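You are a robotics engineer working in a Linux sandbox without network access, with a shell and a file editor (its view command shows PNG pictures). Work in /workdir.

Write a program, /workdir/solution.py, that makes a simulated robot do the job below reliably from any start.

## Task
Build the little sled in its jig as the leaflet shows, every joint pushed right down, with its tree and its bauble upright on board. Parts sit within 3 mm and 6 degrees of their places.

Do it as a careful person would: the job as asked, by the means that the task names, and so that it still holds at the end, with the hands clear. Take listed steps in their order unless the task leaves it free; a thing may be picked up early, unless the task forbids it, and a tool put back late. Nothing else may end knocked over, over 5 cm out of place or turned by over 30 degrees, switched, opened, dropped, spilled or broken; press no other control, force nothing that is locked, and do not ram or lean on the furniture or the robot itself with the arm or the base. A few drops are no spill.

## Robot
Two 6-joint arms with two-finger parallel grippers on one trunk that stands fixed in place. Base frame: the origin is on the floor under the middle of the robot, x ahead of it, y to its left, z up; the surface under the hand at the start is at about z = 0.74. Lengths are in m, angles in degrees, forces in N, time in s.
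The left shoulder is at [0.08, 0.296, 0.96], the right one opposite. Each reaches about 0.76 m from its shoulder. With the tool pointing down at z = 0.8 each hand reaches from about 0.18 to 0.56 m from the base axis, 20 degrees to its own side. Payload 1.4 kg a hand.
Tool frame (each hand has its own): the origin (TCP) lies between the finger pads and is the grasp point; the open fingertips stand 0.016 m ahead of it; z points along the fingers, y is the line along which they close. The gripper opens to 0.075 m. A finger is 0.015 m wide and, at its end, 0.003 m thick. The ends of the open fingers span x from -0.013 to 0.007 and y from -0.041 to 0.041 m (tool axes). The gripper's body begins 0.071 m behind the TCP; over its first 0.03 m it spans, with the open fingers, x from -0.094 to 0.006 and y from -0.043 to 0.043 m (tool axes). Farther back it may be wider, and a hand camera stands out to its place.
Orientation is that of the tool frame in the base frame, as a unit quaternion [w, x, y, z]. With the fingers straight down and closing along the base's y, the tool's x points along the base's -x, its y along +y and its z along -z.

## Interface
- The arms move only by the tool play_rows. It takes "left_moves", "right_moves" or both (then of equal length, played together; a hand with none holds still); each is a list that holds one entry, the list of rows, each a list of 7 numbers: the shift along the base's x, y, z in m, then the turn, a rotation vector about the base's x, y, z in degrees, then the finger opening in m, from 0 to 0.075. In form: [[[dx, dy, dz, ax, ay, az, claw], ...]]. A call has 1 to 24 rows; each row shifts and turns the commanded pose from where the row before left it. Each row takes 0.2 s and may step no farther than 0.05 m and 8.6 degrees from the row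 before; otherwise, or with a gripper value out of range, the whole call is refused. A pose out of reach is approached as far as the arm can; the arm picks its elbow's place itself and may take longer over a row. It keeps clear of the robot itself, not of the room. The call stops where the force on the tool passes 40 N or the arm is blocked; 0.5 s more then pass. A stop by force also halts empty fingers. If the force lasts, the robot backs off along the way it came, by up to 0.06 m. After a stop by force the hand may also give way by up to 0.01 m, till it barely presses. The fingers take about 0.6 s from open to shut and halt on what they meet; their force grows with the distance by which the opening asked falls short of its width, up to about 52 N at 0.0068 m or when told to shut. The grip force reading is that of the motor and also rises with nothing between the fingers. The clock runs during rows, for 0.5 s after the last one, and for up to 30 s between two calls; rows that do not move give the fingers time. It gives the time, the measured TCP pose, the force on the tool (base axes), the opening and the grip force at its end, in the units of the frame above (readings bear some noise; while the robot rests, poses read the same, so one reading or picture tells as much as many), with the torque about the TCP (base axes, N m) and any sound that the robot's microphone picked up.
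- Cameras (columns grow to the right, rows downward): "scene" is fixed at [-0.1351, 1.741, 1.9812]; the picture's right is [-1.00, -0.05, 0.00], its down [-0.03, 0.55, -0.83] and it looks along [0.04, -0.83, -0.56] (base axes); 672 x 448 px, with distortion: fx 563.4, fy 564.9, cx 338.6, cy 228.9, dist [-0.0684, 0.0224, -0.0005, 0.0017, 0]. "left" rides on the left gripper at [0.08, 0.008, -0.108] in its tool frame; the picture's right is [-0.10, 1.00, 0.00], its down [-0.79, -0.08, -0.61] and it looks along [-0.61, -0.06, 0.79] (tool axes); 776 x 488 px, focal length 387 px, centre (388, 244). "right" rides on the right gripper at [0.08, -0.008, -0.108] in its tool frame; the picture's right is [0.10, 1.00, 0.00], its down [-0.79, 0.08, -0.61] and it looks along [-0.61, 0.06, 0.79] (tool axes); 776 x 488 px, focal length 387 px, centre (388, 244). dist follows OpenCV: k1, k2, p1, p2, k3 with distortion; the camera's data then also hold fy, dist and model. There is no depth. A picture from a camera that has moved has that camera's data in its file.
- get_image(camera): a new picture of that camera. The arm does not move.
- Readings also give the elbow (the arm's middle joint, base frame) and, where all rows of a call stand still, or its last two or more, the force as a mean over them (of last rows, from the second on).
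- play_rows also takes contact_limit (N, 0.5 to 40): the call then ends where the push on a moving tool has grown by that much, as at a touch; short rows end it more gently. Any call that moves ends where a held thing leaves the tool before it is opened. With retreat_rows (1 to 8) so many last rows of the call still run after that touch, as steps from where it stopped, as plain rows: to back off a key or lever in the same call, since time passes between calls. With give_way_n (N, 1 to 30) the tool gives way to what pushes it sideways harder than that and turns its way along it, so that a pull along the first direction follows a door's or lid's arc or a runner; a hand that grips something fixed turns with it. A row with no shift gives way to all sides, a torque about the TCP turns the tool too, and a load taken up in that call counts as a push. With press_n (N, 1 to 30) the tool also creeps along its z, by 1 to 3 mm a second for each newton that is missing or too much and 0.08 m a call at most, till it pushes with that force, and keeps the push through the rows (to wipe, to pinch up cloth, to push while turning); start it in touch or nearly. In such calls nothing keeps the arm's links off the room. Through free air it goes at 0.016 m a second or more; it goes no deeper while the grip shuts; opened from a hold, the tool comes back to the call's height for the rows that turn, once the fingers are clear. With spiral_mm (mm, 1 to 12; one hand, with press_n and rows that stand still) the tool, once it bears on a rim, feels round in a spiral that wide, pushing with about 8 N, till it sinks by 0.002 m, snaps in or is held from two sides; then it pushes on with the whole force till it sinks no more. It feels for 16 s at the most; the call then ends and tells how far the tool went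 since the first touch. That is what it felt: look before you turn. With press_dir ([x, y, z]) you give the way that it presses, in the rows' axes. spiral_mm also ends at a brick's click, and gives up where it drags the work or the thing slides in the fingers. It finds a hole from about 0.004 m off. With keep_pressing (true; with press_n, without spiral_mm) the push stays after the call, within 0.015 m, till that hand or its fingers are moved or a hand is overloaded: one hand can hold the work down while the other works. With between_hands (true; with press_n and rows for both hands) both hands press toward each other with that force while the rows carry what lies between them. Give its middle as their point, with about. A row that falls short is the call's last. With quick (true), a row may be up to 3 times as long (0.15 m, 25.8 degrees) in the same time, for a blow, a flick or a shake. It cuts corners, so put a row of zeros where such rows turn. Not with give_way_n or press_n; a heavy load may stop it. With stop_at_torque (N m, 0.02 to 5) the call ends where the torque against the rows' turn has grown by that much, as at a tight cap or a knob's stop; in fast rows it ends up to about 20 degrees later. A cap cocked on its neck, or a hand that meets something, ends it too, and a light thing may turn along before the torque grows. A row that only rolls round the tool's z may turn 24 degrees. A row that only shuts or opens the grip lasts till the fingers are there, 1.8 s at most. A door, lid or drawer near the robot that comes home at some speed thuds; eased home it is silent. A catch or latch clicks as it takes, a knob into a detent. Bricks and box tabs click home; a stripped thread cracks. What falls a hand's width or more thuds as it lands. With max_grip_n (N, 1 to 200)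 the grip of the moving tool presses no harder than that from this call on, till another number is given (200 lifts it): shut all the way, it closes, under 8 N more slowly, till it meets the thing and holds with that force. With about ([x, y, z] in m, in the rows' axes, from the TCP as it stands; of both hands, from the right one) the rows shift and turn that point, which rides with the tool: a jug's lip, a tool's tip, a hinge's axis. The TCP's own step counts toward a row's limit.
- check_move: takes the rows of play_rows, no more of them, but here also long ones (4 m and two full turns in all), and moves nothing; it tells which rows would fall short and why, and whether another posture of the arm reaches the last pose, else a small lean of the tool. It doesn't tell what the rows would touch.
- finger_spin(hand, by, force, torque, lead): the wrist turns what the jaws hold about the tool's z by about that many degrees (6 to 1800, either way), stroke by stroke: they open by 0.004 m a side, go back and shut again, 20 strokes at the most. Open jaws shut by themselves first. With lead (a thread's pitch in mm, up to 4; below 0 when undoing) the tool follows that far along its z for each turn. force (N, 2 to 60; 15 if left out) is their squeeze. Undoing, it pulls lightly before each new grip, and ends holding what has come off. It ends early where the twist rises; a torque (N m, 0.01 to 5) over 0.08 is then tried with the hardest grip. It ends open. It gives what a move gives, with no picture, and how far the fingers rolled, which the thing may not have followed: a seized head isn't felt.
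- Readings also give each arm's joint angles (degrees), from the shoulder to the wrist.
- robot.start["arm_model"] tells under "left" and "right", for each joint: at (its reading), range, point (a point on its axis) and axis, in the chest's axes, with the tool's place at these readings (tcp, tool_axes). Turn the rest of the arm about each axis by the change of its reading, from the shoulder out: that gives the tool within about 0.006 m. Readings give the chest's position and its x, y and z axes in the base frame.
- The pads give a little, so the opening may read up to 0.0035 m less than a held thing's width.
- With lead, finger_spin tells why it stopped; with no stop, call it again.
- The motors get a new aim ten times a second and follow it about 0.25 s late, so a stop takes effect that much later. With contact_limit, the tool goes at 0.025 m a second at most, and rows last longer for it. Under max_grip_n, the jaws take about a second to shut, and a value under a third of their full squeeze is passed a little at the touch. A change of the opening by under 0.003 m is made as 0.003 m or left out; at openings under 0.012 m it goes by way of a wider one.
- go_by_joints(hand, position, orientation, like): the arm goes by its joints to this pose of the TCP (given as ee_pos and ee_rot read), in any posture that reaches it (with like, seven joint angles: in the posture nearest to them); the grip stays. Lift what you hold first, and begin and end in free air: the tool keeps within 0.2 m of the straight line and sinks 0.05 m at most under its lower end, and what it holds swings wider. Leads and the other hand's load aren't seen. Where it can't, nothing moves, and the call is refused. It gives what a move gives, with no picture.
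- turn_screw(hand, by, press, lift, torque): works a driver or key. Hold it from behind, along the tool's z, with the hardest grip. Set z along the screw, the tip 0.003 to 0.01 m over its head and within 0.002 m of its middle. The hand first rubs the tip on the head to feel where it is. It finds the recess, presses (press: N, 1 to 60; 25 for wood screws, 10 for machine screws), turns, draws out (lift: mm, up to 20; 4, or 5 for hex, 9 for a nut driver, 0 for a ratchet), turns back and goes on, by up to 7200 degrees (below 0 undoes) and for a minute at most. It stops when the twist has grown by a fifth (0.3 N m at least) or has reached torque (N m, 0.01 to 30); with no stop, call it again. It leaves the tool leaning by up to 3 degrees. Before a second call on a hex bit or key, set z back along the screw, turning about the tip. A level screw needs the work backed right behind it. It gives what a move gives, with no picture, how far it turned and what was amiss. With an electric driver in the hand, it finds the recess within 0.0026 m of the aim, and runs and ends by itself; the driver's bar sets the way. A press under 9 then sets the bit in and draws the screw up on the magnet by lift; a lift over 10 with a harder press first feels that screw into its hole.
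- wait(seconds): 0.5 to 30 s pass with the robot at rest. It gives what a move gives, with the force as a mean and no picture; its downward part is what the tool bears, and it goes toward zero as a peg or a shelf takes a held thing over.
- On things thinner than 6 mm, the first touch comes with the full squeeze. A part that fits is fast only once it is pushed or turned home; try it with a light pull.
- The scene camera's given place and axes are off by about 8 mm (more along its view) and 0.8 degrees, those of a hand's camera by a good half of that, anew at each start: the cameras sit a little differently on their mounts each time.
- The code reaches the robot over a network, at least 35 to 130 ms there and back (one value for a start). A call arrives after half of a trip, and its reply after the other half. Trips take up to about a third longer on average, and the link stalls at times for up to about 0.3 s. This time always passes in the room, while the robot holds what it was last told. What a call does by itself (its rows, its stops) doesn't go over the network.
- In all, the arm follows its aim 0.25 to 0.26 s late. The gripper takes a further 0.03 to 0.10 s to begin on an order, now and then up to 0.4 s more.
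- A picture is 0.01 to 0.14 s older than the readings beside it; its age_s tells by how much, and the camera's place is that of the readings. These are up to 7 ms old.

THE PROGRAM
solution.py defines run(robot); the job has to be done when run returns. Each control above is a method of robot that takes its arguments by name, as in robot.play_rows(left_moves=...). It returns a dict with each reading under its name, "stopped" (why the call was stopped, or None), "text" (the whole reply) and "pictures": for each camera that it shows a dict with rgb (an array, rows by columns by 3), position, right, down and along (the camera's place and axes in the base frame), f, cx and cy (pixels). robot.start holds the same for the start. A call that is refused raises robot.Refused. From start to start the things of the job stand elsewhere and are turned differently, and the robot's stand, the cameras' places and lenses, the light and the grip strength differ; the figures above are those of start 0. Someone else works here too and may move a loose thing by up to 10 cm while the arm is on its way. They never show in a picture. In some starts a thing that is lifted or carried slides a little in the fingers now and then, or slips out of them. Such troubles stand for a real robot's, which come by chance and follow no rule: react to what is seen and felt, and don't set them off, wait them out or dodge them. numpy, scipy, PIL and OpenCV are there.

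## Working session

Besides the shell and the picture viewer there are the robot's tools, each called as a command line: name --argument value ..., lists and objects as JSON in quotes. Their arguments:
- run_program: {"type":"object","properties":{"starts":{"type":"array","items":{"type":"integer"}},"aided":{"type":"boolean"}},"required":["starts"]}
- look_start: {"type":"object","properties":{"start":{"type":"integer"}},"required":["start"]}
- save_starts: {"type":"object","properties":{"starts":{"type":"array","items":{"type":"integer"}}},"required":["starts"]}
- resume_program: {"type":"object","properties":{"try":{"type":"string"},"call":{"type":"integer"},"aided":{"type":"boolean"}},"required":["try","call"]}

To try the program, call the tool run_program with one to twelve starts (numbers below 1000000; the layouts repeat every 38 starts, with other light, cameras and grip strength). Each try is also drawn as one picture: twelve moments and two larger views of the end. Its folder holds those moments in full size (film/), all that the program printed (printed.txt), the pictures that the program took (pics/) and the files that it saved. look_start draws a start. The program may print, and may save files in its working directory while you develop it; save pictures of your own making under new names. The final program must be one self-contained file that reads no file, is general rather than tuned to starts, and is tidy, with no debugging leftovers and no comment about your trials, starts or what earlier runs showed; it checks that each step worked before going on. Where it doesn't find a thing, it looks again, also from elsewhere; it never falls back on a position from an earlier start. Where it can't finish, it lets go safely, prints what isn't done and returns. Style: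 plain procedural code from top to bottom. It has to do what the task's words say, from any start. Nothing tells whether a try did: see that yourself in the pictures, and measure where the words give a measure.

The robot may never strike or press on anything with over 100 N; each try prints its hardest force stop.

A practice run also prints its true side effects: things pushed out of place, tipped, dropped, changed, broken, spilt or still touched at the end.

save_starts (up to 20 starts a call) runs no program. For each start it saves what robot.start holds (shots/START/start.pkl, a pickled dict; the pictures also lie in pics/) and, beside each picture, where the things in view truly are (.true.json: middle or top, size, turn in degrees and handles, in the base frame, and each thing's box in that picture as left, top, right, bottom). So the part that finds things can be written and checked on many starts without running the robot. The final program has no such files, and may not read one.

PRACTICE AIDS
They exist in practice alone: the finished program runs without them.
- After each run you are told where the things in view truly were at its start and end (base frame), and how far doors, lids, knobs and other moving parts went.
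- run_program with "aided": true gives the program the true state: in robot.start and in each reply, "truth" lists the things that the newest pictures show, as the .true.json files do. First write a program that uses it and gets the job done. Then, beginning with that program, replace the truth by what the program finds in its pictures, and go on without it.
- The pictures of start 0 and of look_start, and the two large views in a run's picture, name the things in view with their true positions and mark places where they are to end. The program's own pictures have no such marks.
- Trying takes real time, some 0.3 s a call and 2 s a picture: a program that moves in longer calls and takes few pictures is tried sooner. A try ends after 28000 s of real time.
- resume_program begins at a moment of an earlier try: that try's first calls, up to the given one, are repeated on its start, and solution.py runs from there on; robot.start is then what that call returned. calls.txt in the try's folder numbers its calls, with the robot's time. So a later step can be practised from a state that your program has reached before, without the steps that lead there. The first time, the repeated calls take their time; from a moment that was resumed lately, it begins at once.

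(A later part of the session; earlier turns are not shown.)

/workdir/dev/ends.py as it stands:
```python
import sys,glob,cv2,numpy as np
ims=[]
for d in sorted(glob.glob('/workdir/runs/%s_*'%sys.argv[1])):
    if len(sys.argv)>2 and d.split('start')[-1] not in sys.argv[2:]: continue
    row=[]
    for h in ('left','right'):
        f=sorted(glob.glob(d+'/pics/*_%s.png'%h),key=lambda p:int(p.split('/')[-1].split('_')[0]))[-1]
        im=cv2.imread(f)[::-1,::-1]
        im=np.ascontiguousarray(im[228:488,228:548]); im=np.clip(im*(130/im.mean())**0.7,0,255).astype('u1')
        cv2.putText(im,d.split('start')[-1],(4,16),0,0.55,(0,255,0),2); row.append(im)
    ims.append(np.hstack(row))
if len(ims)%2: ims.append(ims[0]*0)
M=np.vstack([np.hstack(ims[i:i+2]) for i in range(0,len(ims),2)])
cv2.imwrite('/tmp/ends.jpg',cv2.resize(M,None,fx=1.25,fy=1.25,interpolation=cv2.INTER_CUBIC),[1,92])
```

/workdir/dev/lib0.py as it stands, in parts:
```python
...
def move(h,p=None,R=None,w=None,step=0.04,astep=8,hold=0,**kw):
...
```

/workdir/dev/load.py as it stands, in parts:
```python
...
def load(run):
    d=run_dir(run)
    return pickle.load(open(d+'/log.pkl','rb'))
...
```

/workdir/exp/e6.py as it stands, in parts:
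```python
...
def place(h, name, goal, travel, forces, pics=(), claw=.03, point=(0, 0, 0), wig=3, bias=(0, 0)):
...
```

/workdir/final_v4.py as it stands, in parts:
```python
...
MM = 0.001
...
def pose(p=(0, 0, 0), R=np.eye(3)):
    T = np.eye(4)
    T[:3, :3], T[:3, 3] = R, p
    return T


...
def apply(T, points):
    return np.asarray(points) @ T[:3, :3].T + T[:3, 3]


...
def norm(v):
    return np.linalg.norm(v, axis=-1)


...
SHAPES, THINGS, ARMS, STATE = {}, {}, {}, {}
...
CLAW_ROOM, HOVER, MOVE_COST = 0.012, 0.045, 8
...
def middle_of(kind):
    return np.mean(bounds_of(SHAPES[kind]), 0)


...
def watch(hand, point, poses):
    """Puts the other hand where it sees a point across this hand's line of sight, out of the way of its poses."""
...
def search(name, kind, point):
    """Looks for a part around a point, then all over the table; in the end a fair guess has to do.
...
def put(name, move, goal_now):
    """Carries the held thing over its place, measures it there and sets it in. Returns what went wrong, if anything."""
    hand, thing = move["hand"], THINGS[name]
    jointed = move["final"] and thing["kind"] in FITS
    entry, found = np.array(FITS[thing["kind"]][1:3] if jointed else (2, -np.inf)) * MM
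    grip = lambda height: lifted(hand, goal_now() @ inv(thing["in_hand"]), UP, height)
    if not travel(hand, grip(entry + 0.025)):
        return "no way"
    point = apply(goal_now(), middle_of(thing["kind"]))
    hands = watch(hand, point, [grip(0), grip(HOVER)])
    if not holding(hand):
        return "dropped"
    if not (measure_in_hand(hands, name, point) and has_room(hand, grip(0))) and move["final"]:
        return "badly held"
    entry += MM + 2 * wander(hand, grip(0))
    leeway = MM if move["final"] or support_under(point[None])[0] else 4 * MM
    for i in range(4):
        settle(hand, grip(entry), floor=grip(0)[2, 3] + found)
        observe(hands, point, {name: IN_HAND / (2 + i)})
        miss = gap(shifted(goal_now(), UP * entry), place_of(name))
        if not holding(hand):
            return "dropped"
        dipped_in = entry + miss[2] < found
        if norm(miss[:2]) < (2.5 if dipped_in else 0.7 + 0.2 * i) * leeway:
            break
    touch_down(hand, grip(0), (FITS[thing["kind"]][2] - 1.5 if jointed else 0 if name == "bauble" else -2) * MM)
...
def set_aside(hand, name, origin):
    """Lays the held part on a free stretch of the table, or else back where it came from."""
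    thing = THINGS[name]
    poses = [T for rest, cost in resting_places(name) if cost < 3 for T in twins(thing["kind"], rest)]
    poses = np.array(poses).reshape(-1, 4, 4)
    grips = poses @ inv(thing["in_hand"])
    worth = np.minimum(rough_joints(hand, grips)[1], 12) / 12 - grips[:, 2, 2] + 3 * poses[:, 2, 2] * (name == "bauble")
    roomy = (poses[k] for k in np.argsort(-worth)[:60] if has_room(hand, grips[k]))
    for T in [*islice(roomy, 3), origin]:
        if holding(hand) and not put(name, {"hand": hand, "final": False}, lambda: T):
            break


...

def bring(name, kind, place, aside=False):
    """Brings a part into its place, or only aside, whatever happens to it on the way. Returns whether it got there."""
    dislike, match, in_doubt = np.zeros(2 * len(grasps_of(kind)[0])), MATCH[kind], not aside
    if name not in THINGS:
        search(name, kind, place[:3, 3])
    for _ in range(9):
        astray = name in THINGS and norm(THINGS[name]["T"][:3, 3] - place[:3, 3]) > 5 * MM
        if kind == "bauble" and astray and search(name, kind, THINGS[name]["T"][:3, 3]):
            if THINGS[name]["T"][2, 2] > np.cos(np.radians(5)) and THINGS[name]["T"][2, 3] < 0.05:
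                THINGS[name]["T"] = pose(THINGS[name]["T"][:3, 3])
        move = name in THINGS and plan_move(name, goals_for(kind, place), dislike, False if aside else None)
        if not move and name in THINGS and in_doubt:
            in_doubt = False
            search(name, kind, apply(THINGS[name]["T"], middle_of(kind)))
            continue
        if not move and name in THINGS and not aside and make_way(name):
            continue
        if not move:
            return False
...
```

View /tmp/v.jpg

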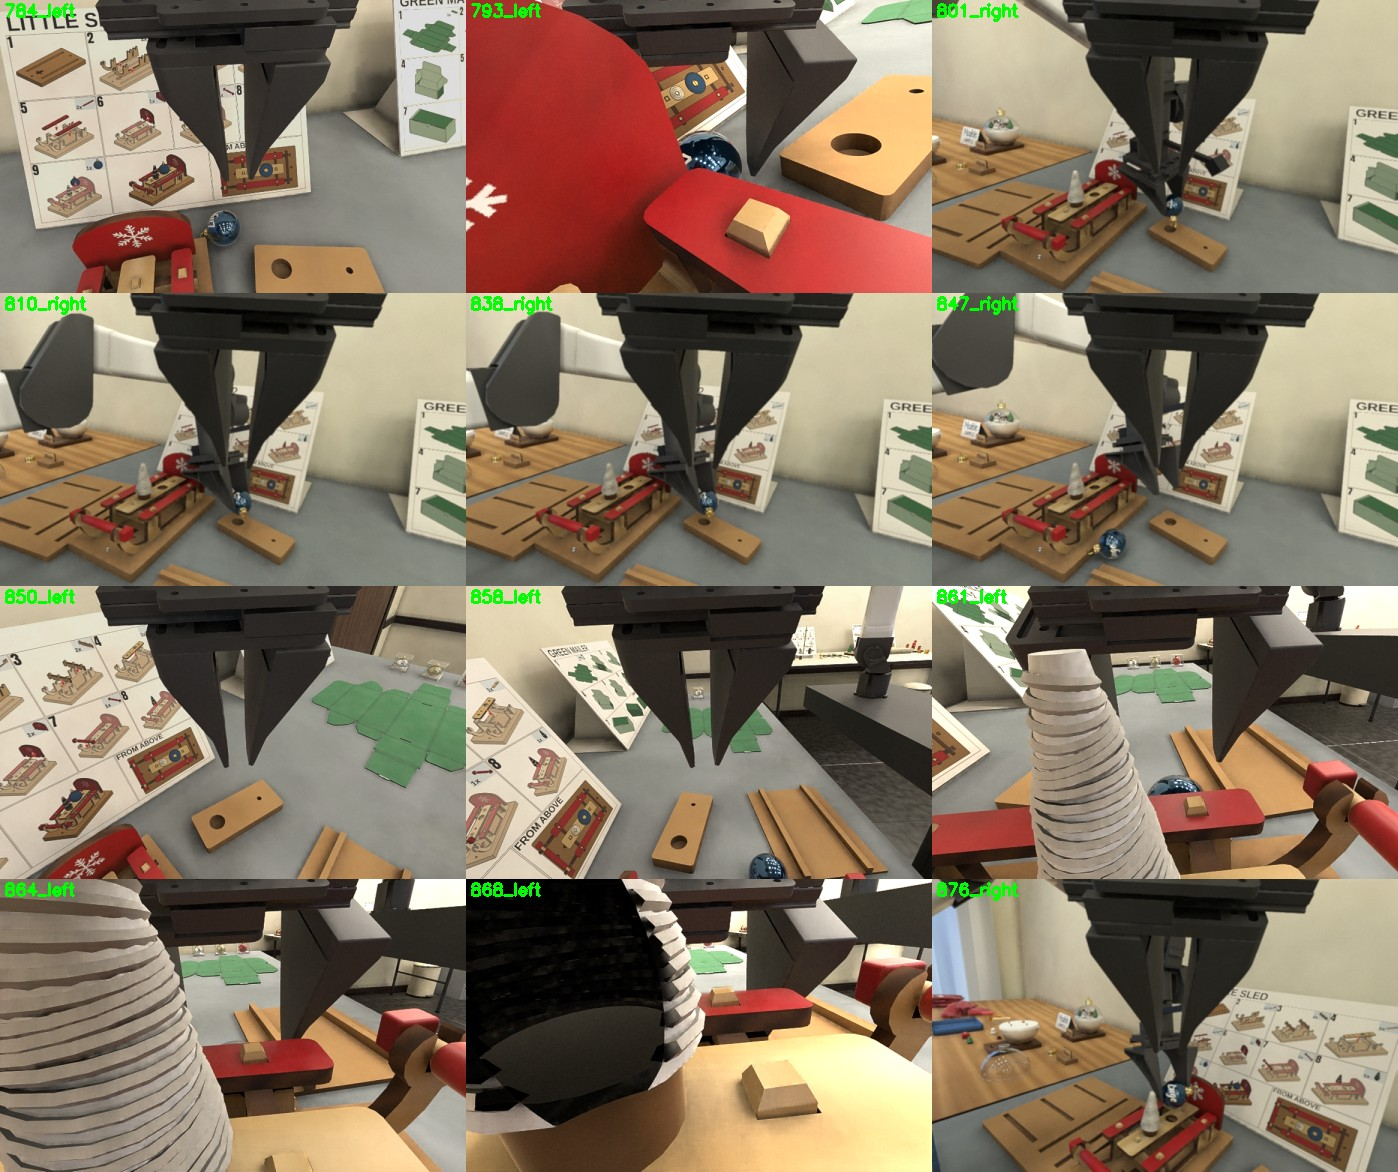

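```bash
cd /workdir && sed -n 354,385p solution.py; cat exp/e8.py | head -40; cat build.py
```

```text
        for a, b in zip(outer, outer[1:]):
            rows += edge_rows(a, b, (1, 0, 0), -inward, RIDGE, BLACK, BLACK, 1)
        rows += edge_rows((5, y, 16), outer[0], (1, 0, 0), UP, RIDGE, BLACK, BLACK, 0.5)
    return make_shape(rows)


def gripper_balls(width):
    """Centres and radii of balls that cover the fingers, the gripper's body and its camera."""
    balls = []
    for z in (14.5, 11, 7, 2, -3, -9, -16, -24, -33, -43, -54):
        r = np.interp(-z, -FINGER_Z, FINGER_THICKNESS) / 2
        back = finger_back(z) + 0.4 * r - 2
        for x in np.linspace(7 - r, back, int((7 - r - back) / max(r * 1.3, 3.5)) + 2):
            balls += [(x, s * (width / MM / 2 + r), z, r) for s in (-1, 1)]
    reach = max(33, width / MM / 2 + 20)
    balls += [(x, y, z, 12) for x in np.linspace(-84, -4, 6) for y in np.linspace(-reach, reach, 7) for z in (-76, -92)]
    balls += [(-44, 0, z, 36) for z in (-115, -140, -165, -190)]
    balls += [(x, 0, -118, 9) for x in range(0, 80, 12)] + [(86, y, -117, 17) for y in (-16, 0, 16)]
    return np.array(balls) * MM


# ---------------------------------------------------------------- pictures

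def pixels(view, points):
    return points[..., :2] / points[..., 2:].clip(0.005) * view["f"] + view["centre"]


def camera_of(view):
    """World pose of the camera; the view follows its arm's pose while that arm has not moved."""
    return view["T"] @ ARMS[view["hand"]]["camera"]


def go(robot):
    set_up(robot); STATE['built'] = {}; t0 = time.time()
    survey(); note('survey', round(time.time() - t0), 'jig', mm(twist_of(inv(STATE['base'])))[[0,1,5]], 'missing', [n for k in list(PARTS)+['leaflet','rack','slat rest','ornament rack'] for n in names_of(k) if n not in THINGS])
    left = build() + [n + ' not fitted' for k in PARTS for n in names_of(k) if n not in STATE['built']]; clear_hands()
    note('FIN', left, round(time.time() - t0))
import sys,glob
parts=sorted(glob.glob('/workdir/src/p*.py'))
s=''.join(open(p).read() if i==0 else '\n'+open(p).read() for i,p in enumerate(parts))
for extra in sys.argv[1:]: s+='\n'+open(extra).read()
open('/workdir/solution.py','w').write(s)
compile(s,'solution.py','exec'); print(len(s.splitlines()),'lines')

import dis,builtins,types
code=compile(s,'solution.py','exec'); used=set(); made=set(dir(builtins))
def walk(c,top):
    for i in dis.get_instructions(c):
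        if i.opname in('LOAD_GLOBAL','LOAD_NAME'): used.add(i.argval)
        if i.opname in('STORE_NAME','STORE_GLOBAL'): made.add(i.argval)
    for k in c.co_consts:
        if isinstance(k,types.CodeType): walk(k,False)
walk(code,True)
print('undefined:',sorted(used-made)); print('unused:',sorted(made-used-set(dir(builtins))) if len(sys.argv)==1 else '')
```

```bash
cd /workdir && cat > solution.py <<'E'
def run(robot):
    print(robot.start["text"][:420])
    for c in ("left", "right"):
        robot.get_image(camera=c)
E
```

```text
(no output)
```

resume_program --try "091_start2040" --call 828 --aided false

```text
start 2040: the program ran to its end; ended at 958 s after 2 calls; force stops 0; side effects: sledge bauble is still touched; picture: runs/092_start2040/film.png
truly, at the start (base frame, m): sled runner middle [0.416, 0.327, 0.778], turned -83.0 degrees; sled runner middle [0.422, 0.282, 0.778], turned -83.0 degrees; cross bearer middle [0.332, 0.399, 0.76], turned -83.0 degrees; cross bearer middle [0.602, 0.285, 0.756], turned 90.0 degrees; backrest middle [0.481, 0.417, 0.784], turned -83.0 degrees; narrow slat middle [0.332, 0.055, 0.756], turned -85.0 degrees; narrow slat middle [0.342, -0.064, 0.756], turned -85.0 degrees; wide slat middle [0.337, -0.004, 0.756], turned -85.0 degrees; tow bar middle [0.616, -0.062, 0.748], turned -90.0 degrees; small bauble middle [0.596, 0.094, 0.757], turned -19.0 degrees; mini yarn tree middle [0.552, -0.118, 0.777], turned -44.0 degrees; green mailer left front ear middle [0.305, -0.363, 0.741], turned to -0.0 degrees (shut 90.0, open 0.0); clear dome middle [0.387, 0.68, 0.777], turned -90.0 degrees; green mailer left outer wall middle [0.375, -0.345, 0.741], turned to -0.0 degrees (shut 90.0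, open 0.0); green mailer front wall middle [0.303, -0.48, 0.741], turned to -0.0 degrees (shut 90.0, open 0.0); green mailer left wall top middle [0.375, -0.31, 0.741], turned to -0.0 degrees (shut 90.0, open 0.0)
truly, at the end (base frame, m): sled runner middle [0.457, 0.221, 0.782], turned -90.0 degrees; sled runner middle [0.457, 0.141, 0.782], turned -90.0 degrees; cross bearer middle [0.417, 0.181, 0.795], turned 90.0 degrees; cross bearer middle [0.522, 0.181, 0.794], turned -90.0 degrees; backrest middle [0.558, 0.181, 0.818], turned -90.0 degrees; narrow slat middle [0.47, 0.139, 0.805], turned -90.0 degrees; narrow slat middle [0.47, 0.223, 0.804], turned -90.0 degrees; wide slat middle [0.47, 0.181, 0.804], turned -90.0 degrees; tow bar middle [0.354, 0.181, 0.806], turned -90.0 degrees; small bauble middle [0.472, 0.061, 0.867], turned -119.0 degrees; mini yarn tree middle [0.442, 0.182, 0.835], turned -45.0 degrees; ornament rack middle [0.519, -0.007, 0.748], turned -105.0 degrees; slat rest middle [0.337, -0.004, 0.746], turned -85.0 degrees; green mailer front wall middle [0.303, -0.48, 0.741], turned to -0.0 degrees (shut 90.0, open 0.0); green mailer left front ear middle [0.305, -0.363, 0.741], turned to -0.0 degrees (shut 90.0, open 0.0); green mailer middle [0.375, -0.48, 0.741], turned -90.0 degrees
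truly, parts that move: green mailer left front ear turns from 90 (shut) to 0 (open) degrees: -0 at the start, -0 to -0 on the way, -0 at the end; green mailer left outer wall turns from 90 (shut) to 0 (open) degrees: -0 at the start, -0 to -0 on the way, -0 at the end; green mailer front wall turns from 90 (shut) to 0 (open) degrees: -0 at the start, -0 to -0 on the way, -0 at the end; green mailer left wall top turns from 90 (shut) to 0 (open) degrees: -0 at the start, -0 to -0 on the way, -0 at the end; green mailer left back ear turns from 90 (shut) to 0 (open) degrees: 0 at the start, 0 to 0 on the way, 0 at the end; green mailer left lid wing turns from 90 (shut) to 0 (open) degrees: 0 at the start, 0 to 0 on the way, 0 at the end; green mailer left inner wall turns from 90 (shut) to 0 (open) degrees: -0 at the start, -0 to -0 on the way, -0 at the end
time_s: 958.3
left_ee_pos: [0.4742, 0.0529, 0.8751]
left_ee_rot: [0.003, 0.815, 0.575, -0.072]
left_contact_force: [2.5, -1.5, 0.8]
left_torque: [0.01, 0.02, 0.03]
left_width: 0.0441
left_finger_force: 12.2
left_joint angles: [33.2, 62.5, 0.0, 32.7, 87.5, 82.2, -76.6]
left_elbow: [0.2732, 0.161, 1.0819]
left hand out of reach, approached as far as the arm can: row 15 (row 15: joint 4 at its end (1 is at the shoulder)
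```

```bash
cd /workdir && cp final_v4.py solution.py && ls -d runs/092* && ls runs/092*/pics | tail
```

```text
runs/092_start2040
882_left.json
882_left.png
883_right.json
883_right.png
```

```bash
cd /workdir && cmp solution.py final_v4.py && python3 - <<'E'
import cv2,numpy as np,glob,json
d='runs/091_start2040/pics/'
def g(n,box=None):
    f=glob.glob(d+'%d_*.png'%n)[0]; im=cv2.imread(f)[::-1,::-1]
    if box: x,y,w=box; im=im[y:y+int(w*488/776),x:x+w]
    im=cv2.resize(np.ascontiguousarray(im),(466,293),interpolation=cv2.INTER_CUBIC); cv2.putText(im,str(n),(4,16),0,0.55,(0,255,0),2); return im
ims=[g(784,(260,300,240)),g(801,(280,270,240)),g(810,(280,270,240)),g(800),g(809),g(837)]
cv2.imwrite('/tmp/v.jpg',np.vstack([np.hstack(ims[:3]),np.hstack(ims[3:])]))
for n in (784,788,790,793,800,809,818,828,837,846,861,864,868):
    j=json.load(open(d+'%d_left.json'%n)); print(n,np.round(j['position'],3),np.round(j['along'],2))
E
```

```text
784 [0.401 0.1   1.034] [ 0.8  -0.13 -0.58]
788 [0.491 0.148 0.89 ] [ 0.69 -0.54 -0.48]
790 [0.494 0.154 0.862] [ 0.69 -0.54 -0.48]
793 [0.497 0.158 0.841] [ 0.7  -0.54 -0.47]
800 [ 0.482 -0.05   0.912] [ 0.38  0.61 -0.7 ]
809 [ 0.522 -0.012  0.943] [ 0.    0.32 -0.95]
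818 [ 0.522 -0.012  0.944] [ 0.    0.32 -0.95]
828 [ 0.521 -0.012  0.943] [ 0.    0.32 -0.95]
837 [ 0.522 -0.012  0.943] [ 0.    0.32 -0.95]
846 [ 0.507 -0.01   0.98 ] [-0.02  0.34 -0.94]
861 [0.424 0.214 0.874] [-0.02 -0.92 -0.4 ]
864 [0.42  0.211 0.85 ] [-0.02 -0.92 -0.4 ]
868 [0.422 0.212 0.831] [-0.03 -0.92 -0.4 ]
```

View /tmp/v.jpg

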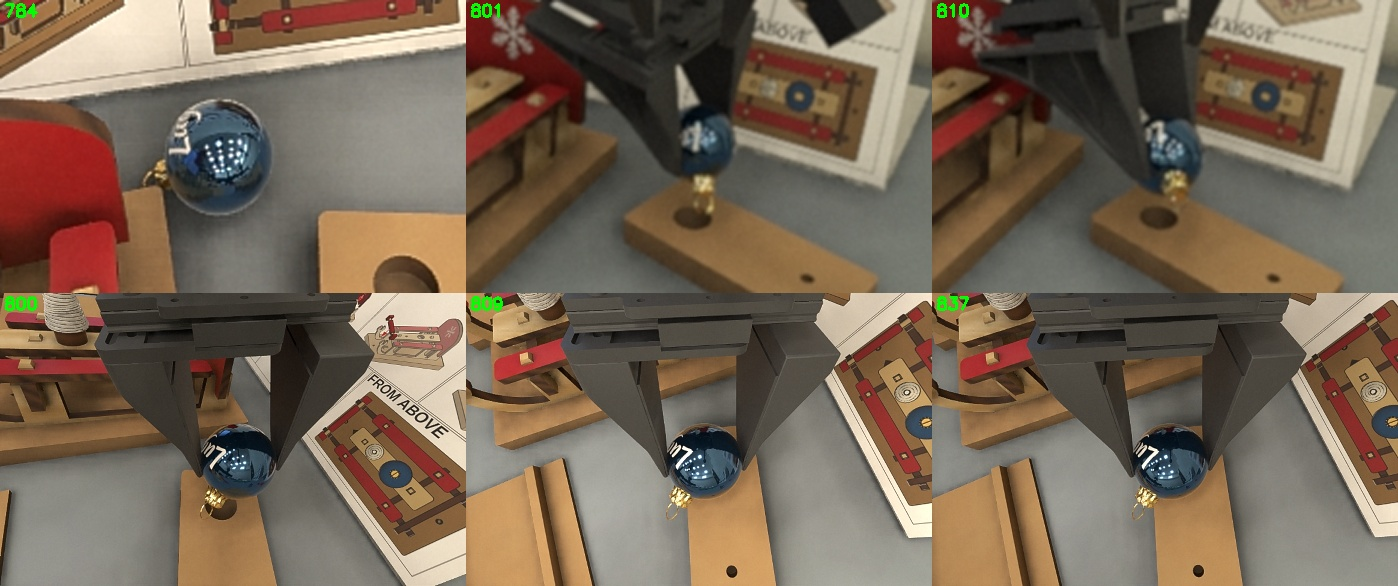

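```bash
cd /workdir && python3 - <<'E'
s=open('final_v4.py').read()
def rep(old,new):
    global s
    assert s.count(old)==1,(s.count(old),old)
    s=s.replace(old,new)
rep('''    point = apply(goal_now(), middle_of(thing["kind"]))
    hands = watch(hand, point, [grip(0), grip(HOVER)])
''','''    point, planned = apply(goal_now(), middle_of(thing["kind"])), grip(0)
    hands = watch(hand, point, [planned, grip(HOVER)])
''')
rep('''        return "badly held"
    entry += MM''','''        return "badly held"
    if name == "bauble" and not move["final"]:  # the hand keeps to the pose that has room, however the ball has turned
        rest = pose(goal_now()[:3, 3], (planned @ thing["in_hand"])[:3, :3])
        goal_now = lambda: rest
    entry += MM''')
rep('np.argsort(-worth)[:60] if has_room','np.argsort(-worth) if has_room')
rep('''def bring(name, kind, place, aside=False):''','''def find_bauble():
    """Measures the loose bauble and its cap; where it has rolled away, it is looked at once more."""
    for _ in range(2):
        point = THINGS["bauble"]["T"][:3, 3]
        if not search("bauble", "bauble", point):
            return
        T = THINGS["bauble"]["T"]
        if norm(T[:3, 3] - point) < 0.04:
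            break
    if T[2, 2] > np.cos(np.radians(5)) and T[2, 3] < 0.05:
        THINGS["bauble"]["T"] = pose(T[:3, 3])


def bring(name, kind, place, aside=False):''')
rep('''        astray = name in THINGS and norm(THINGS[name]["T"][:3, 3] - place[:3, 3]) > 5 * MM
        if kind == "bauble" and astray and search(name, kind, THINGS[name]["T"][:3, 3]):
            if THINGS[name]["T"][2, 2] > np.cos(np.radians(5)) and THINGS[name]["T"][2, 3] < 0.05:
                THINGS[name]["T"] = pose(THINGS[name]["T"][:3, 3])
''','''        if kind == "bauble" and name in THINGS and norm(THINGS[name]["T"][:3, 3] - place[:3, 3]) > 5 * MM:
            find_bauble()
''')
open('solution.py','w').write(s); open('final_v5.py','w').write(s)
print([i+1 for i,l in enumerate(s.splitlines()) if len(l)>120])
E
python3 -c "import solution; print('ok')"; diff final_v4.py final_v5.py | wc -l
```

```text
[]
ok
36
```

run_program --starts '[2040,2061,2065,2066,2075,2078,2082]' --aided false

```text
start 2040: the program ran to its end; ended at 1137 s after 1010 calls; force stops 0; side effects: none; picture: runs/093_start2040/film.png
truly, at the start (base frame, m): sled runner middle [0.416, 0.327, 0.778], turned -83.0 degrees; sled runner middle [0.422, 0.282, 0.778], turned -83.0 degrees; cross bearer middle [0.332, 0.399, 0.76], turned -83.0 degrees; cross bearer middle [0.602, 0.285, 0.756], turned 90.0 degrees; backrest middle [0.481, 0.417, 0.784], turned -83.0 degrees; narrow slat middle [0.332, 0.055, 0.756], turned -85.0 degrees; narrow slat middle [0.342, -0.064, 0.756], turned -85.0 degrees; wide slat middle [0.337, -0.004, 0.756], turned -85.0 degrees; tow bar middle [0.616, -0.062, 0.748], turned -90.0 degrees; small bauble middle [0.596, 0.094, 0.757], turned -19.0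 degrees; mini yarn tree middle [0.552, -0.118, 0.777], turned -44.0 degrees; green mailer left front ear middle [0.305, -0.363, 0.741], turned to -0.0 degrees (shut 90.0, open 0.0); clear dome middle [0.387, 0.68, 0.777], turned -90.0 degrees; green mailer left outer wall middle [0.375, -0.345, 0.741], turned to -0.0 degrees (shut 90.0, open 0.0); green mailer front wall middle [0.303, -0.48, 0.741], turned to -0.0 degrees (shut 90.0, open 0.0); green mailer left wall top middle [0.375, -0.31, 0.741], turned to -0.0 degrees (shut 90.0, open 0.0)
truly, at the end (base frame, m): sled runner middle [0.456, 0.22, 0.782], turned -90.0 degrees; sled runner middle [0.456, 0.14, 0.782], turned -90.0 degrees; cross bearer middle [0.417, 0.18, 0.794], turned 90.0 degrees; cross bearer middle [0.522, 0.18, 0.794], turned -90.0 degrees; backrest middle [0.558, 0.18, 0.818], turned -90.0 degrees; narrow slat middle [0.469, 0.138, 0.804], turned -90.0 degrees; narrow slat middle [0.469, 0.222, 0.804], turned -90.0 degrees; wide slat middle [0.469, 0.18, 0.803], turned -90.0 degrees; tow bar middle [0.354, 0.18, 0.804], turned -90.0 degrees; small bauble middle [0.489, 0.18, 0.835], turned -103.0 degrees; mini yarn tree middle [0.443, 0.179, 0.835], turned -46.0 degrees; green mailer front wall middle [0.303, -0.48, 0.741], turned to -0.0 degrees (shut 90.0, open 0.0); green mailer left front ear middle [0.305, -0.363, 0.741], turned to -0.0 degrees (shut 90.0, open 0.0); green mailer middle [0.375, -0.48, 0.741], turned -90.0 degrees; green mailer left outer wall middle [0.375, -0.345, 0.741], turned to -0.0 degrees (shut 90.0, open 0.0); slotted rack middle [0.421, 0.368, 0.745], turned -83.0 degrees
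truly, parts that move: green mailer left front ear turns from 90 (shut) to 0 (open) degrees: -0 at the start, -0 to -0 on the way, -0 at the end; green mailer left outer wall turns from 90 (shut) to 0 (open) degrees: -0 at the start, -0 to -0 on the way, -0 at the end; green mailer front wall turns from 90 (shut) to 0 (open) degrees: -0 at the start, -0 to -0 on the way, -0 at the end; green mailer left wall top turns from 90 (shut) to 0 (open) degrees: -0 at the start, -0 to -0 on the way, -0 at the end; green mailer left back ear turns from 90 (shut) to 0 (open) degrees: 0 at the start, 0 to 0 on the way, 0 at the end; green mailer left lid wing turns from 90 (shut) to 0 (open) degrees: 0 at the start, 0 to 0 on the way, 0 at the end; green mailer left inner wall turns from 90 (shut) to 0 (open) degrees: -0 at the start, -0 to -0 on the way, -0 at the end
The sled is built.

start 2061: the program ran to its end; ended at 939 s after 808 calls; force stops 0; side effects: none; picture: runs/093_start2061/film.png
truly, at the start (base frame, m): sled runner middle [0.408, 0.253, 0.778], turned -94.0 degrees; sled runner middle [0.405, 0.208, 0.778], turned -94.0 degrees; cross bearer middle [0.293, 0.106, 0.756], turned 84.0 degrees; cross bearer middle [0.465, 0.166, 0.756], turned -178.0 degrees; backrest middle [0.488, 0.331, 0.784], turned -94.0 degrees; narrow slat middle [0.359, -0.034, 0.756], turned -86.0 degrees; narrow slat middle [0.369, -0.154, 0.756], turned -86.0 degrees; wide slat middle [0.364, -0.094, 0.756], turned -86.0 degrees; tow bar middle [0.532, -0.008, 0.748], turned -8.0 degrees; small bauble middle [0.574, -0.261, 0.758], turned -132.0 degrees; mini yarn tree middle [0.433, -0.272, 0.777], turned 157.0 degrees; green mailer left front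 ear middle [0.305, -0.463, 0.741], turned to -0.0 degrees (shut 90.0, open 0.0); green mailer left outer wall middle [0.375, -0.445, 0.741], turned to -0.0 degrees (shut 90.0, open 0.0); green mailer left wall top middle [0.375, -0.41, 0.741], turned to -0.0 degrees (shut 90.0, open 0.0); slotted rack middle [0.421, 0.293, 0.745], turned -94.0 degrees; green mailer left inner wall middle [0.375, -0.376, 0.741], turned to -0.0 degrees (shut 90.0, open 0.0)
truly, at the end (base frame, m): sled runner middle [0.457, 0.12, 0.782], turned -90.0 degrees; sled runner middle [0.457, 0.04, 0.782], turned -90.0 degrees; cross bearer middle [0.417, 0.08, 0.794], turned 90.0 degrees; cross bearer middle [0.522, 0.08, 0.794], turned 90.0 degrees; backrest middle [0.559, 0.079, 0.819], turned -90.0 degrees; narrow slat middle [0.47, 0.038, 0.804], turned -90.0 degrees; narrow slat middle [0.47, 0.122, 0.804], turned -90.0 degrees; wide slat middle [0.47, 0.08, 0.803], turned -90.0 degrees; tow bar middle [0.355, 0.08, 0.804], turned 90.0 degrees; small bauble middle [0.49, 0.08, 0.835], turned -150.0 degrees; mini yarn tree middle [0.442, 0.08, 0.834], turned -107.0 degrees; green mailer left front ear middle [0.305, -0.463, 0.741], turned to -0.0 degrees (shut 90.0, open 0.0); green mailer left wall top middle [0.375, -0.41, 0.741], turned to -0.0 degrees (shut 90.0, open 0.0); green mailer left outer wall middle [0.375, -0.445, 0.741], turned to -0.0 degrees (shut 90.0, open 0.0); green mailer left inner wall middle [0.375, -0.376, 0.741], turned to -0.0 degrees (shut 90.0, open 0.0); clear dome middle [0.387, 0.58, 0.777], turned -90.0 degrees
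truly, parts that move: green mailer left front ear turns from 90 (shut) to 0 (open) degrees: -0 at the start, -0 to -0 on the way, -0 at the end; green mailer left outer wall turns from 90 (shut) to 0 (open) degrees: -0 at the start, -0 to -0 on the way, -0 at the end; green mailer left wall top turns from 90 (shut) to 0 (open) degrees: -0 at the start, -0 to -0 on the way, -0 at the end; green mailer left inner wall turns from 90 (shut) to 0 (open) degrees: -0 at the start, -0 to -0 on the way, -0 at the end; green mailer front wall turns from 90 (shut) to 0 (open) degrees: -0 at the start, -0 to -0 on the way, -0 at the end; green mailer left back ear turns from 90 (shut) to 0 (open) degrees: 0 at the start, 0 to 0 on the way, 0 at the end; green mailer left lid wing turns from 90 (shut) to 0 (open) degrees: 0 at the start, 0 to 0 on the way, 0 at the end
The sled is built.

start 2065: the program ran to its end; ended at 979 s after 846 calls; force stops 0; side effects: none; picture: runs/093_start2065/film.png
truly, at the start (base frame, m): sled runner middle [0.399, 0.272, 0.778], turned -91.0 degrees; sled runner middle [0.398, 0.227, 0.778], turned -91.0 degrees; cross bearer middle [0.458, 0.447, 0.756], turned 3.0 degrees; cross bearer middle [0.396, 0.354, 0.76], turned -91.0 degrees; backrest middle [0.476, 0.352, 0.784], turned -91.0 degrees; narrow slat middle [0.316, -0.009, 0.756], turned -96.0 degrees; narrow slat middle [0.303, -0.128, 0.756], turned -96.0 degrees; wide slat middle [0.309, -0.068, 0.756], turned -96.0 degrees; tow bar middle [0.563, -0.131, 0.748], turned 77.0 degrees; small bauble middle [0.602, -0.009, 0.758], turned -1.0 degrees; mini yarn tree middle [0.492, -0.185, 0.777], turned -161.0 degrees; green mailer left outer wall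 middle [0.325, -0.395, 0.741], turned to -0.0 degrees (shut 90.0, open 0.0); green mailer left front ear middle [0.255, -0.413, 0.741], turned to -0.0 degrees (shut 90.0, open 0.0); green mailer left wall top middle [0.325, -0.36, 0.741], turned to -0.0 degrees (shut 90.0, open 0.0); green mailer left inner wall middle [0.325, -0.326, 0.741], turned to -0.0 degrees (shut 90.0, open 0.0); green mailer left back ear middle [0.395, -0.413, 0.741], turned to 0.0 degrees (shut 90.0, open 0.0)
truly, at the end (base frame, m): sled runner middle [0.407, 0.17, 0.782], turned -90.0 degrees; sled runner middle [0.407, 0.091, 0.782], turned -90.0 degrees; cross bearer middle [0.367, 0.131, 0.794], turned -90.0 degrees; cross bearer middle [0.472, 0.131, 0.794], turned 90.0 degrees; backrest middle [0.509, 0.131, 0.818], turned -90.0 degrees; narrow slat middle [0.42, 0.089, 0.803], turned -90.0 degrees; narrow slat middle [0.42, 0.173, 0.804], turned -90.0 degrees; wide slat middle [0.42, 0.131, 0.803], turned -90.0 degrees; tow bar middle [0.304, 0.13, 0.804], turned 89.0 degrees; small bauble middle [0.441, 0.131, 0.835], turned 28.0 degrees; mini yarn tree middle [0.392, 0.131, 0.834], turned 85.0 degrees; green mailer left outer wall middle [0.325, -0.395, 0.741], turned to -0.0 degrees (shut 90.0, open 0.0); green mailer left front ear middle [0.255, -0.413, 0.741], turned to -0.0 degrees (shut 90.0, open 0.0); green mailer left wall top middle [0.325, -0.36, 0.741], turned to -0.0 degrees (shut 90.0, open 0.0); green mailer left back ear middle [0.395, -0.413, 0.741], turned to 0.0 degrees (shut 90.0, open 0.0); green mailer left inner wall middle [0.325, -0.326, 0.741], turned to -0.0 degrees (shut 90.0, open 0.0)
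truly, parts that move: green mailer left outer wall turns from 90 (shut) to 0 (open) degrees: -0 at the start, -0 to -0 on the way, -0 at the end; green mailer left front ear turns from 90 (shut) to 0 (open) degrees: -0 at the start, -0 to -0 on the way, -0 at the end; green mailer left wall top turns from 90 (shut) to 0 (open) degrees: -0 at the start, -0 to -0 on the way, -0 at the end; green mailer left inner wall turns from 90 (shut) to 0 (open) degrees: -0 at the start, -0 to -0 on the way, -0 at the end; green mailer left back ear turns from 90 (shut) to 0 (open) degrees: 0 at the start, 0 to 0 on the way, 0 at the end; green mailer left lid wing turns from 90 (shut) to 0 (open) degrees: 0 at the start, 0 to 0 on the way, 0 at the end; green mailer back wall turns from 90 (shut) to 0 (open) degrees: -0 at the start, -0 to -0 on the way, -0 at the end
The sled is built.

start 2066: the program ran to its end; ended at 1206 s after 1042 calls; force stops 0; side effects: none; picture: runs/093_start2066/film.png
truly, at the start (base frame, m): sled runner middle [0.555, 0.232, 0.778], turned -87.0 degrees; sled runner middle [0.557, 0.187, 0.778], turned -87.0 degrees; cross bearer middle [0.365, 0.303, 0.756], turned 104.0 degrees; cross bearer middle [0.39, 0.111, 0.756], turned -158.0 degrees; backrest middle [0.626, 0.318, 0.784], turned -87.0 degrees; narrow slat middle [0.425, -0.08, 0.756], turned -86.0 degrees; narrow slat middle [0.434, -0.2, 0.756], turned -86.0 degrees; wide slat middle [0.429, -0.14, 0.756], turned -86.0 degrees; tow bar middle [0.691, -0.187, 0.748], turned 94.0 degrees; small bauble middle [0.623, 0.002, 0.786], turned 16.0 degrees; mini yarn tree middle [0.517, -0.267, 0.777], turned -15.0 degrees; slat rest middle [0.429, -0.14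, 0.746], turned -86.0 degrees; clear dome middle [0.487, 0.58, 0.777], turned -90.0 degrees; ornament rack middle [0.617, -0.076, 0.748], turned -101.0 degrees; green mailer left inner wall middle [0.475, -0.376, 0.741], turned to -0.0 degrees (shut 90.0, open 0.0); green mailer left wall top middle [0.475, -0.41, 0.741], turned to -0.0 degrees (shut 90.0, open 0.0)
truly, at the end (base frame, m): sled runner middle [0.556, 0.12, 0.782], turned -90.0 degrees; sled runner middle [0.556, 0.04, 0.782], turned -90.0 degrees; cross bearer middle [0.517, 0.08, 0.794], turned 90.0 degrees; cross bearer middle [0.622, 0.08, 0.794], turned -90.0 degrees; backrest middle [0.658, 0.08, 0.818], turned -90.0 degrees; narrow slat middle [0.569, 0.038, 0.803], turned -90.0 degrees; narrow slat middle [0.57, 0.122, 0.803], turned -90.0 degrees; wide slat middle [0.569, 0.08, 0.803], turned -90.0 degrees; tow bar middle [0.454, 0.08, 0.805], turned 90.0 degrees; small bauble middle [0.59, 0.08, 0.835], turned 87.0 degrees; mini yarn tree middle [0.541, 0.08, 0.834], turned 54.0 degrees; green mailer left front ear middle [0.405, -0.463, 0.741], turned to -0.0 degrees (shut 90.0, open 0.0); green mailer left wall top middle [0.475, -0.41, 0.741], turned to -0.0 degrees (shut 90.0, open 0.0); green mailer left outer wall middle [0.475, -0.445, 0.741], turned to -0.0 degrees (shut 90.0, open 0.0); green mailer left inner wall middle [0.475, -0.376, 0.741], turned to -0.0 degrees (shut 90.0, open 0.0); green mailer front wall middle [0.403, -0.58, 0.741], turned to -0.0 degrees (shut 90.0, open 0.0)
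truly, parts that move: green mailer left inner wall turns from 90 (shut) to 0 (open) degrees: -0 at the start, -0 to -0 on the way, -0 at the end; green mailer left wall top turns from 90 (shut) to 0 (open) degrees: -0 at the start, -0 to -0 on the way, -0 at the end; green mailer left outer wall turns from 90 (shut) to 0 (open) degrees: -0 at the start, -0 to -0 on the way, -0 at the end; green mailer left back ear turns from 90 (shut) to 0 (open) degrees: 0 at the start, 0 to 0 on the way, 0 at the end; green mailer left front ear turns from 90 (shut) to 0 (open) degrees: -0 at the start, -0 to -0 on the way, -0 at the end; green mailer front wall turns from 90 (shut) to 0 (open) degrees: -0 at the start, -0 to -0 on the way, -0 at the end; green mailer left lid wing turns from 90 (shut) to 0 (open) degrees: 0 at the start, 0 to 0 on the way, 0 at the end
The sled is built.

start 2075: the program ran to its end; ended at 797 s after 746 calls; force stops 0; side effects: none; picture: runs/093_start2075/film.png
truly, at the start (base frame, m): sled runner middle [0.371, 0.275, 0.778], turned -94.0 degrees; sled runner middle [0.368, 0.23, 0.778], turned -94.0 degrees; cross bearer middle [0.398, 0.457, 0.756], turned -170.0 degrees; cross bearer middle [0.562, 0.239, 0.756], turned 39.0 degrees; backrest middle [0.453, 0.351, 0.784], turned -94.0 degrees; narrow slat middle [0.311, 0.025, 0.756], turned -98.0 degrees; narrow slat middle [0.296, -0.094, 0.756], turned -98.0 degrees; wide slat middle [0.303, -0.035, 0.756], turned -98.0 degrees; tow bar middle [0.517, -0.18, 0.748], turned -123.0 degrees; small bauble middle [0.466, 0.03, 0.784], turned -92.0 degrees; mini yarn tree middle [0.347, -0.174, 0.777], turned -5.0 degrees; green mailer left outer wall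 middle [0.325, -0.395, 0.741], turned to -0.0 degrees (shut 90.0, open 0.0); green mailer left front ear middle [0.255, -0.413, 0.741], turned to -0.0 degrees (shut 90.0, open 0.0); green mailer left wall top middle [0.325, -0.36, 0.741], turned to -0.0 degrees (shut 90.0, open 0.0); green mailer left inner wall middle [0.325, -0.326, 0.741], turned to -0.0 degrees (shut 90.0, open 0.0); green mailer left back ear middle [0.395, -0.413, 0.741], turned to 0.0 degrees (shut 90.0, open 0.0)
truly, at the end (base frame, m): sled runner middle [0.407, 0.17, 0.782], turned -90.0 degrees; sled runner middle [0.407, 0.09, 0.782], turned -90.0 degrees; cross bearer middle [0.367, 0.13, 0.794], turned 90.0 degrees; cross bearer middle [0.472, 0.13, 0.794], turned -90.0 degrees; backrest middle [0.509, 0.13, 0.818], turned -90.0 degrees; narrow slat middle [0.42, 0.088, 0.804], turned -90.0 degrees; narrow slat middle [0.419, 0.172, 0.804], turned -90.0 degrees; wide slat middle [0.419, 0.13, 0.803], turned -90.0 degrees; tow bar middle [0.304, 0.13, 0.804], turned -90.0 degrees; small bauble middle [0.44, 0.13, 0.836], turned 38.0 degrees; mini yarn tree middle [0.391, 0.13, 0.834], turned -171.0 degrees; green mailer left outer wall middle [0.325, -0.395, 0.741], turned to -0.0 degrees (shut 90.0, open 0.0); green mailer left front ear middle [0.255, -0.413, 0.741], turned to -0.0 degrees (shut 90.0, open 0.0); green mailer left wall top middle [0.325, -0.36, 0.741], turned to -0.0 degrees (shut 90.0, open 0.0); green mailer left back ear middle [0.395, -0.413, 0.741], turned to 0.0 degrees (shut 90.0, open 0.0); green mailer left inner wall middle [0.325, -0.326, 0.741], turned to -0.0 degrees (shut 90.0, open 0.0)
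truly, parts that move: green mailer left outer wall turns from 90 (shut) to 0 (open) degrees: -0 at the start, -0 to -0 on the way, -0 at the end; green mailer left front ear turns from 90 (shut) to 0 (open) degrees: -0 at the start, -0 to -0 on the way, -0 at the end; green mailer left wall top turns from 90 (shut) to 0 (open) degrees: -0 at the start, -0 to -0 on the way, -0 at the end; green mailer left inner wall turns from 90 (shut) to 0 (open) degrees: -0 at the start, -0 to -0 on the way, -0 at the end; green mailer left back ear turns from 90 (shut) to 0 (open) degrees: 0 at the start, 0 to 0 on the way, 0 at the end; green mailer left lid wing turns from 90 (shut) to 0 (open) degrees: 0 at the start, 0 to 0 on the way, 0 at the end
The sled is built.

start 2078: the program ran to its end; ended at 990 s after 896 calls; force stops 0; side effects: none; picture: runs/093_start2078/film.png
truly, at the start (base frame, m): sled runner middle [0.416, 0.327, 0.778], turned -83.0 degrees; sled runner middle [0.422, 0.282, 0.778], turned -83.0 degrees; cross bearer middle [0.332, 0.399, 0.76], turned -83.0 degrees; cross bearer middle [0.602, 0.285, 0.756], turned 90.0 degrees; backrest middle [0.481, 0.417, 0.784], turned -83.0 degrees; narrow slat middle [0.332, 0.055, 0.756], turned -85.0 degrees; narrow slat middle [0.342, -0.064, 0.756], turned -85.0 degrees; wide slat middle [0.337, -0.004, 0.756], turned -85.0 degrees; tow bar middle [0.616, -0.062, 0.748], turned -90.0 degrees; small bauble middle [0.596, 0.094, 0.757], turned -19.0 degrees; mini yarn tree middle [0.552, -0.118, 0.777], turned -44.0 degrees; green mailer left front ear middle [0.305, -0.363, 0.741], turned to -0.0 degrees (shut 90.0, open 0.0); green mailer left outer wall middle [0.375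, -0.345, 0.741], turned to -0.0 degrees (shut 90.0, open 0.0); green mailer front wall middle [0.303, -0.48, 0.741], turned to -0.0 degrees (shut 90.0, open 0.0); green mailer left wall top middle [0.375, -0.31, 0.741], turned to -0.0 degrees (shut 90.0, open 0.0); green mailer middle [0.375, -0.48, 0.741], turned -90.0 degrees
truly, at the end (base frame, m): sled runner middle [0.456, 0.22, 0.782], turned -90.0 degrees; sled runner middle [0.457, 0.14, 0.782], turned -90.0 degrees; cross bearer middle [0.417, 0.18, 0.794], turned 90.0 degrees; cross bearer middle [0.522, 0.18, 0.794], turned 90.0 degrees; backrest middle [0.559, 0.18, 0.818], turned -90.0 degrees; narrow slat middle [0.47, 0.138, 0.803], turned -90.0 degrees; narrow slat middle [0.47, 0.222, 0.804], turned -90.0 degrees; wide slat middle [0.47, 0.18, 0.803], turned -90.0 degrees; tow bar middle [0.354, 0.18, 0.805], turned -90.0 degrees; small bauble middle [0.489, 0.18, 0.835], turned -138.0 degrees; mini yarn tree middle [0.442, 0.18, 0.834], turned -37.0 degrees; green mailer left front ear middle [0.305, -0.363, 0.741], turned to -0.0 degrees (shut 90.0, open 0.0); green mailer front wall middle [0.303, -0.48, 0.741], turned to -0.0 degrees (shut 90.0, open 0.0); green mailer middle [0.375, -0.48, 0.741], turned -90.0 degrees; green mailer left outer wall middle [0.375, -0.345, 0.741], turned to -0.0 degrees (shut 90.0, open 0.0); slotted rack middle [0.422, 0.368, 0.745], turned -83.0 degrees
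truly, parts that move: green mailer left front ear turns from 90 (shut) to 0 (open) degrees: -0 at the start, -0 to -0 on the way, -0 at the end; green mailer left outer wall turns from 90 (shut) to 0 (open) degrees: -0 at the start, -0 to -0 on the way, -0 at the end; green mailer front wall turns from 90 (shut) to 0 (open) degrees: -0 at the start, -0 to -0 on the way, -0 at the end; green mailer left wall top turns from 90 (shut) to 0 (open) degrees: -0 at the start, -0 to -0 on the way, -0 at the end; green mailer left back ear turns from 90 (shut) to 0 (open) degrees: 0 at the start, 0 to 0 on the way, 0 at the end; green mailer left lid wing turns from 90 (shut) to 0 (open) degrees: 0 at the start, 0 to 0 on the way, 0 at the end; green mailer left inner wall turns from 90 (shut) to 0 (open) degrees: -0 at the start, -0 to -0 on the way, -0 at the end
The sled is built.

start 2082: the program ran to its end; ended at 951 s after 827 calls; force stops 0; side effects: none; picture: runs/093_start2082/film.png
truly, at the start (base frame, m): sled runner middle [0.416, 0.246, 0.778], turned -88.0 degrees; sled runner middle [0.417, 0.201, 0.778], turned -88.0 degrees; cross bearer middle [0.338, 0.326, 0.76], turned -88.0 degrees; cross bearer middle [0.257, 0.071, 0.756], turned 88.0 degrees; backrest middle [0.488, 0.33, 0.784], turned -88.0 degrees; narrow slat middle [0.312, -0.091, 0.756], turned -108.0 degrees; narrow slat middle [0.275, -0.205, 0.756], turned -108.0 degrees; wide slat middle [0.293, -0.148, 0.756], turned -108.0 degrees; tow bar middle [0.554, -0.126, 0.748], turned -97.0 degrees; small bauble middle [0.632, -0.162, 0.758], turned 23.0 degrees; mini yarn tree middle [0.513, -0.23, 0.777], turned 32.0 degrees; green mailer left front ear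 middle [0.255, -0.463, 0.741], turned to -0.0 degrees (shut 90.0, open 0.0); green mailer left outer wall middle [0.325, -0.445, 0.741], turned to -0.0 degrees (shut 90.0, open 0.0); green mailer left wall top middle [0.325, -0.41, 0.741], turned to -0.0 degrees (shut 90.0, open 0.0); green mailer left inner wall middle [0.325, -0.376, 0.741], turned to -0.0 degrees (shut 90.0, open 0.0); green mailer left back ear middle [0.395, -0.463, 0.741], turned to 0.0 degrees (shut 90.0, open 0.0)
truly, at the end (base frame, m): sled runner middle [0.406, 0.12, 0.782], turned -90.0 degrees; sled runner middle [0.407, 0.04, 0.782], turned -90.0 degrees; cross bearer middle [0.367, 0.08, 0.794], turned 90.0 degrees; cross bearer middle [0.472, 0.08, 0.794], turned 90.0 degrees; backrest middle [0.509, 0.08, 0.818], turned -90.0 degrees; narrow slat middle [0.419, 0.038, 0.804], turned -90.0 degrees; narrow slat middle [0.419, 0.122, 0.804], turned 90.0 degrees; wide slat middle [0.419, 0.08, 0.803], turned -90.0 degrees; tow bar middle [0.304, 0.08, 0.804], turned -89.0 degrees; small bauble middle [0.439, 0.08, 0.835], turned -105.0 degrees; mini yarn tree middle [0.391, 0.08, 0.834], turned -95.0 degrees; green mailer left wall top middle [0.325, -0.41, 0.741], turned to -0.0 degrees (shut 90.0, open 0.0); green mailer left outer wall middle [0.325, -0.445, 0.741], turned to -0.0 degrees (shut 90.0, open 0.0); green mailer left inner wall middle [0.325, -0.376, 0.741], turned to -0.0 degrees (shut 90.0, open 0.0); green mailer left front ear middle [0.255, -0.463, 0.741], turned to -0.0 degrees (shut 90.0, open 0.0); green mailer left back ear middle [0.395, -0.463, 0.741], turned to 0.0 degrees (shut 90.0, open 0.0)
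truly, parts that move: green mailer left front ear turns from 90 (shut) to 0 (open) degrees: -0 at the start, -0 to -0 on the way, -0 at the end; green mailer left outer wall turns from 90 (shut) to 0 (open) degrees: -0 at the start, -0 to -0 on the way, -0 at the end; green mailer left wall top turns from 90 (shut) to 0 (open) degrees: -0 at the start, -0 to -0 on the way, -0 at the end; green mailer left inner wall turns from 90 (shut) to 0 (open) degrees: -0 at the start, -0 to -0 on the way, -0 at the end; green mailer left back ear turns from 90 (shut) to 0 (open) degrees: 0 at the start, 0 to 0 on the way, 0 at the end; green mailer left lid wing turns from 90 (shut) to 0 (open) degrees: 0 at the start, 0 to 0 on the way, 0 at the end
The sled is built.
```

```bash
cd /workdir && cmp solution.py final_v5.py && echo same; python3 dev/ends.py 093; python3 -c "
import cv2; im=cv2.imread('/tmp/ends.jpg'); cv2.imwrite('/tmp/ends.jpg',cv2.resize(im,None,fx=0.8,fy=0.8,interpolation=cv2.INTER_AREA))"; ls runs/093_start2040/pics | grep png | sort -n | tail -62 | sed 's/.png//;s/_left/l/;s/_right/r/' | tr '\n' ' '
```

```text
same
836r 841l 842r 847l 848r 854l 858l 860l 864l 872l 873r 879l 880r 888l 889r 897l 898r 907l 908r 916l 917r 920l 923l 927l 929l 933l 940l 941r 943l 944r 947l 948r 959l 960r 963l 967l 970l 972l 980l 994l 995r 997l 998r 1002l 1003r 1005l 1006r 1015l 1016r 1022l 1023r 1027l 1029l 1033l 1039l 1040r 1043l 1044r 1056l 1057r 1063l 1064r 
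```

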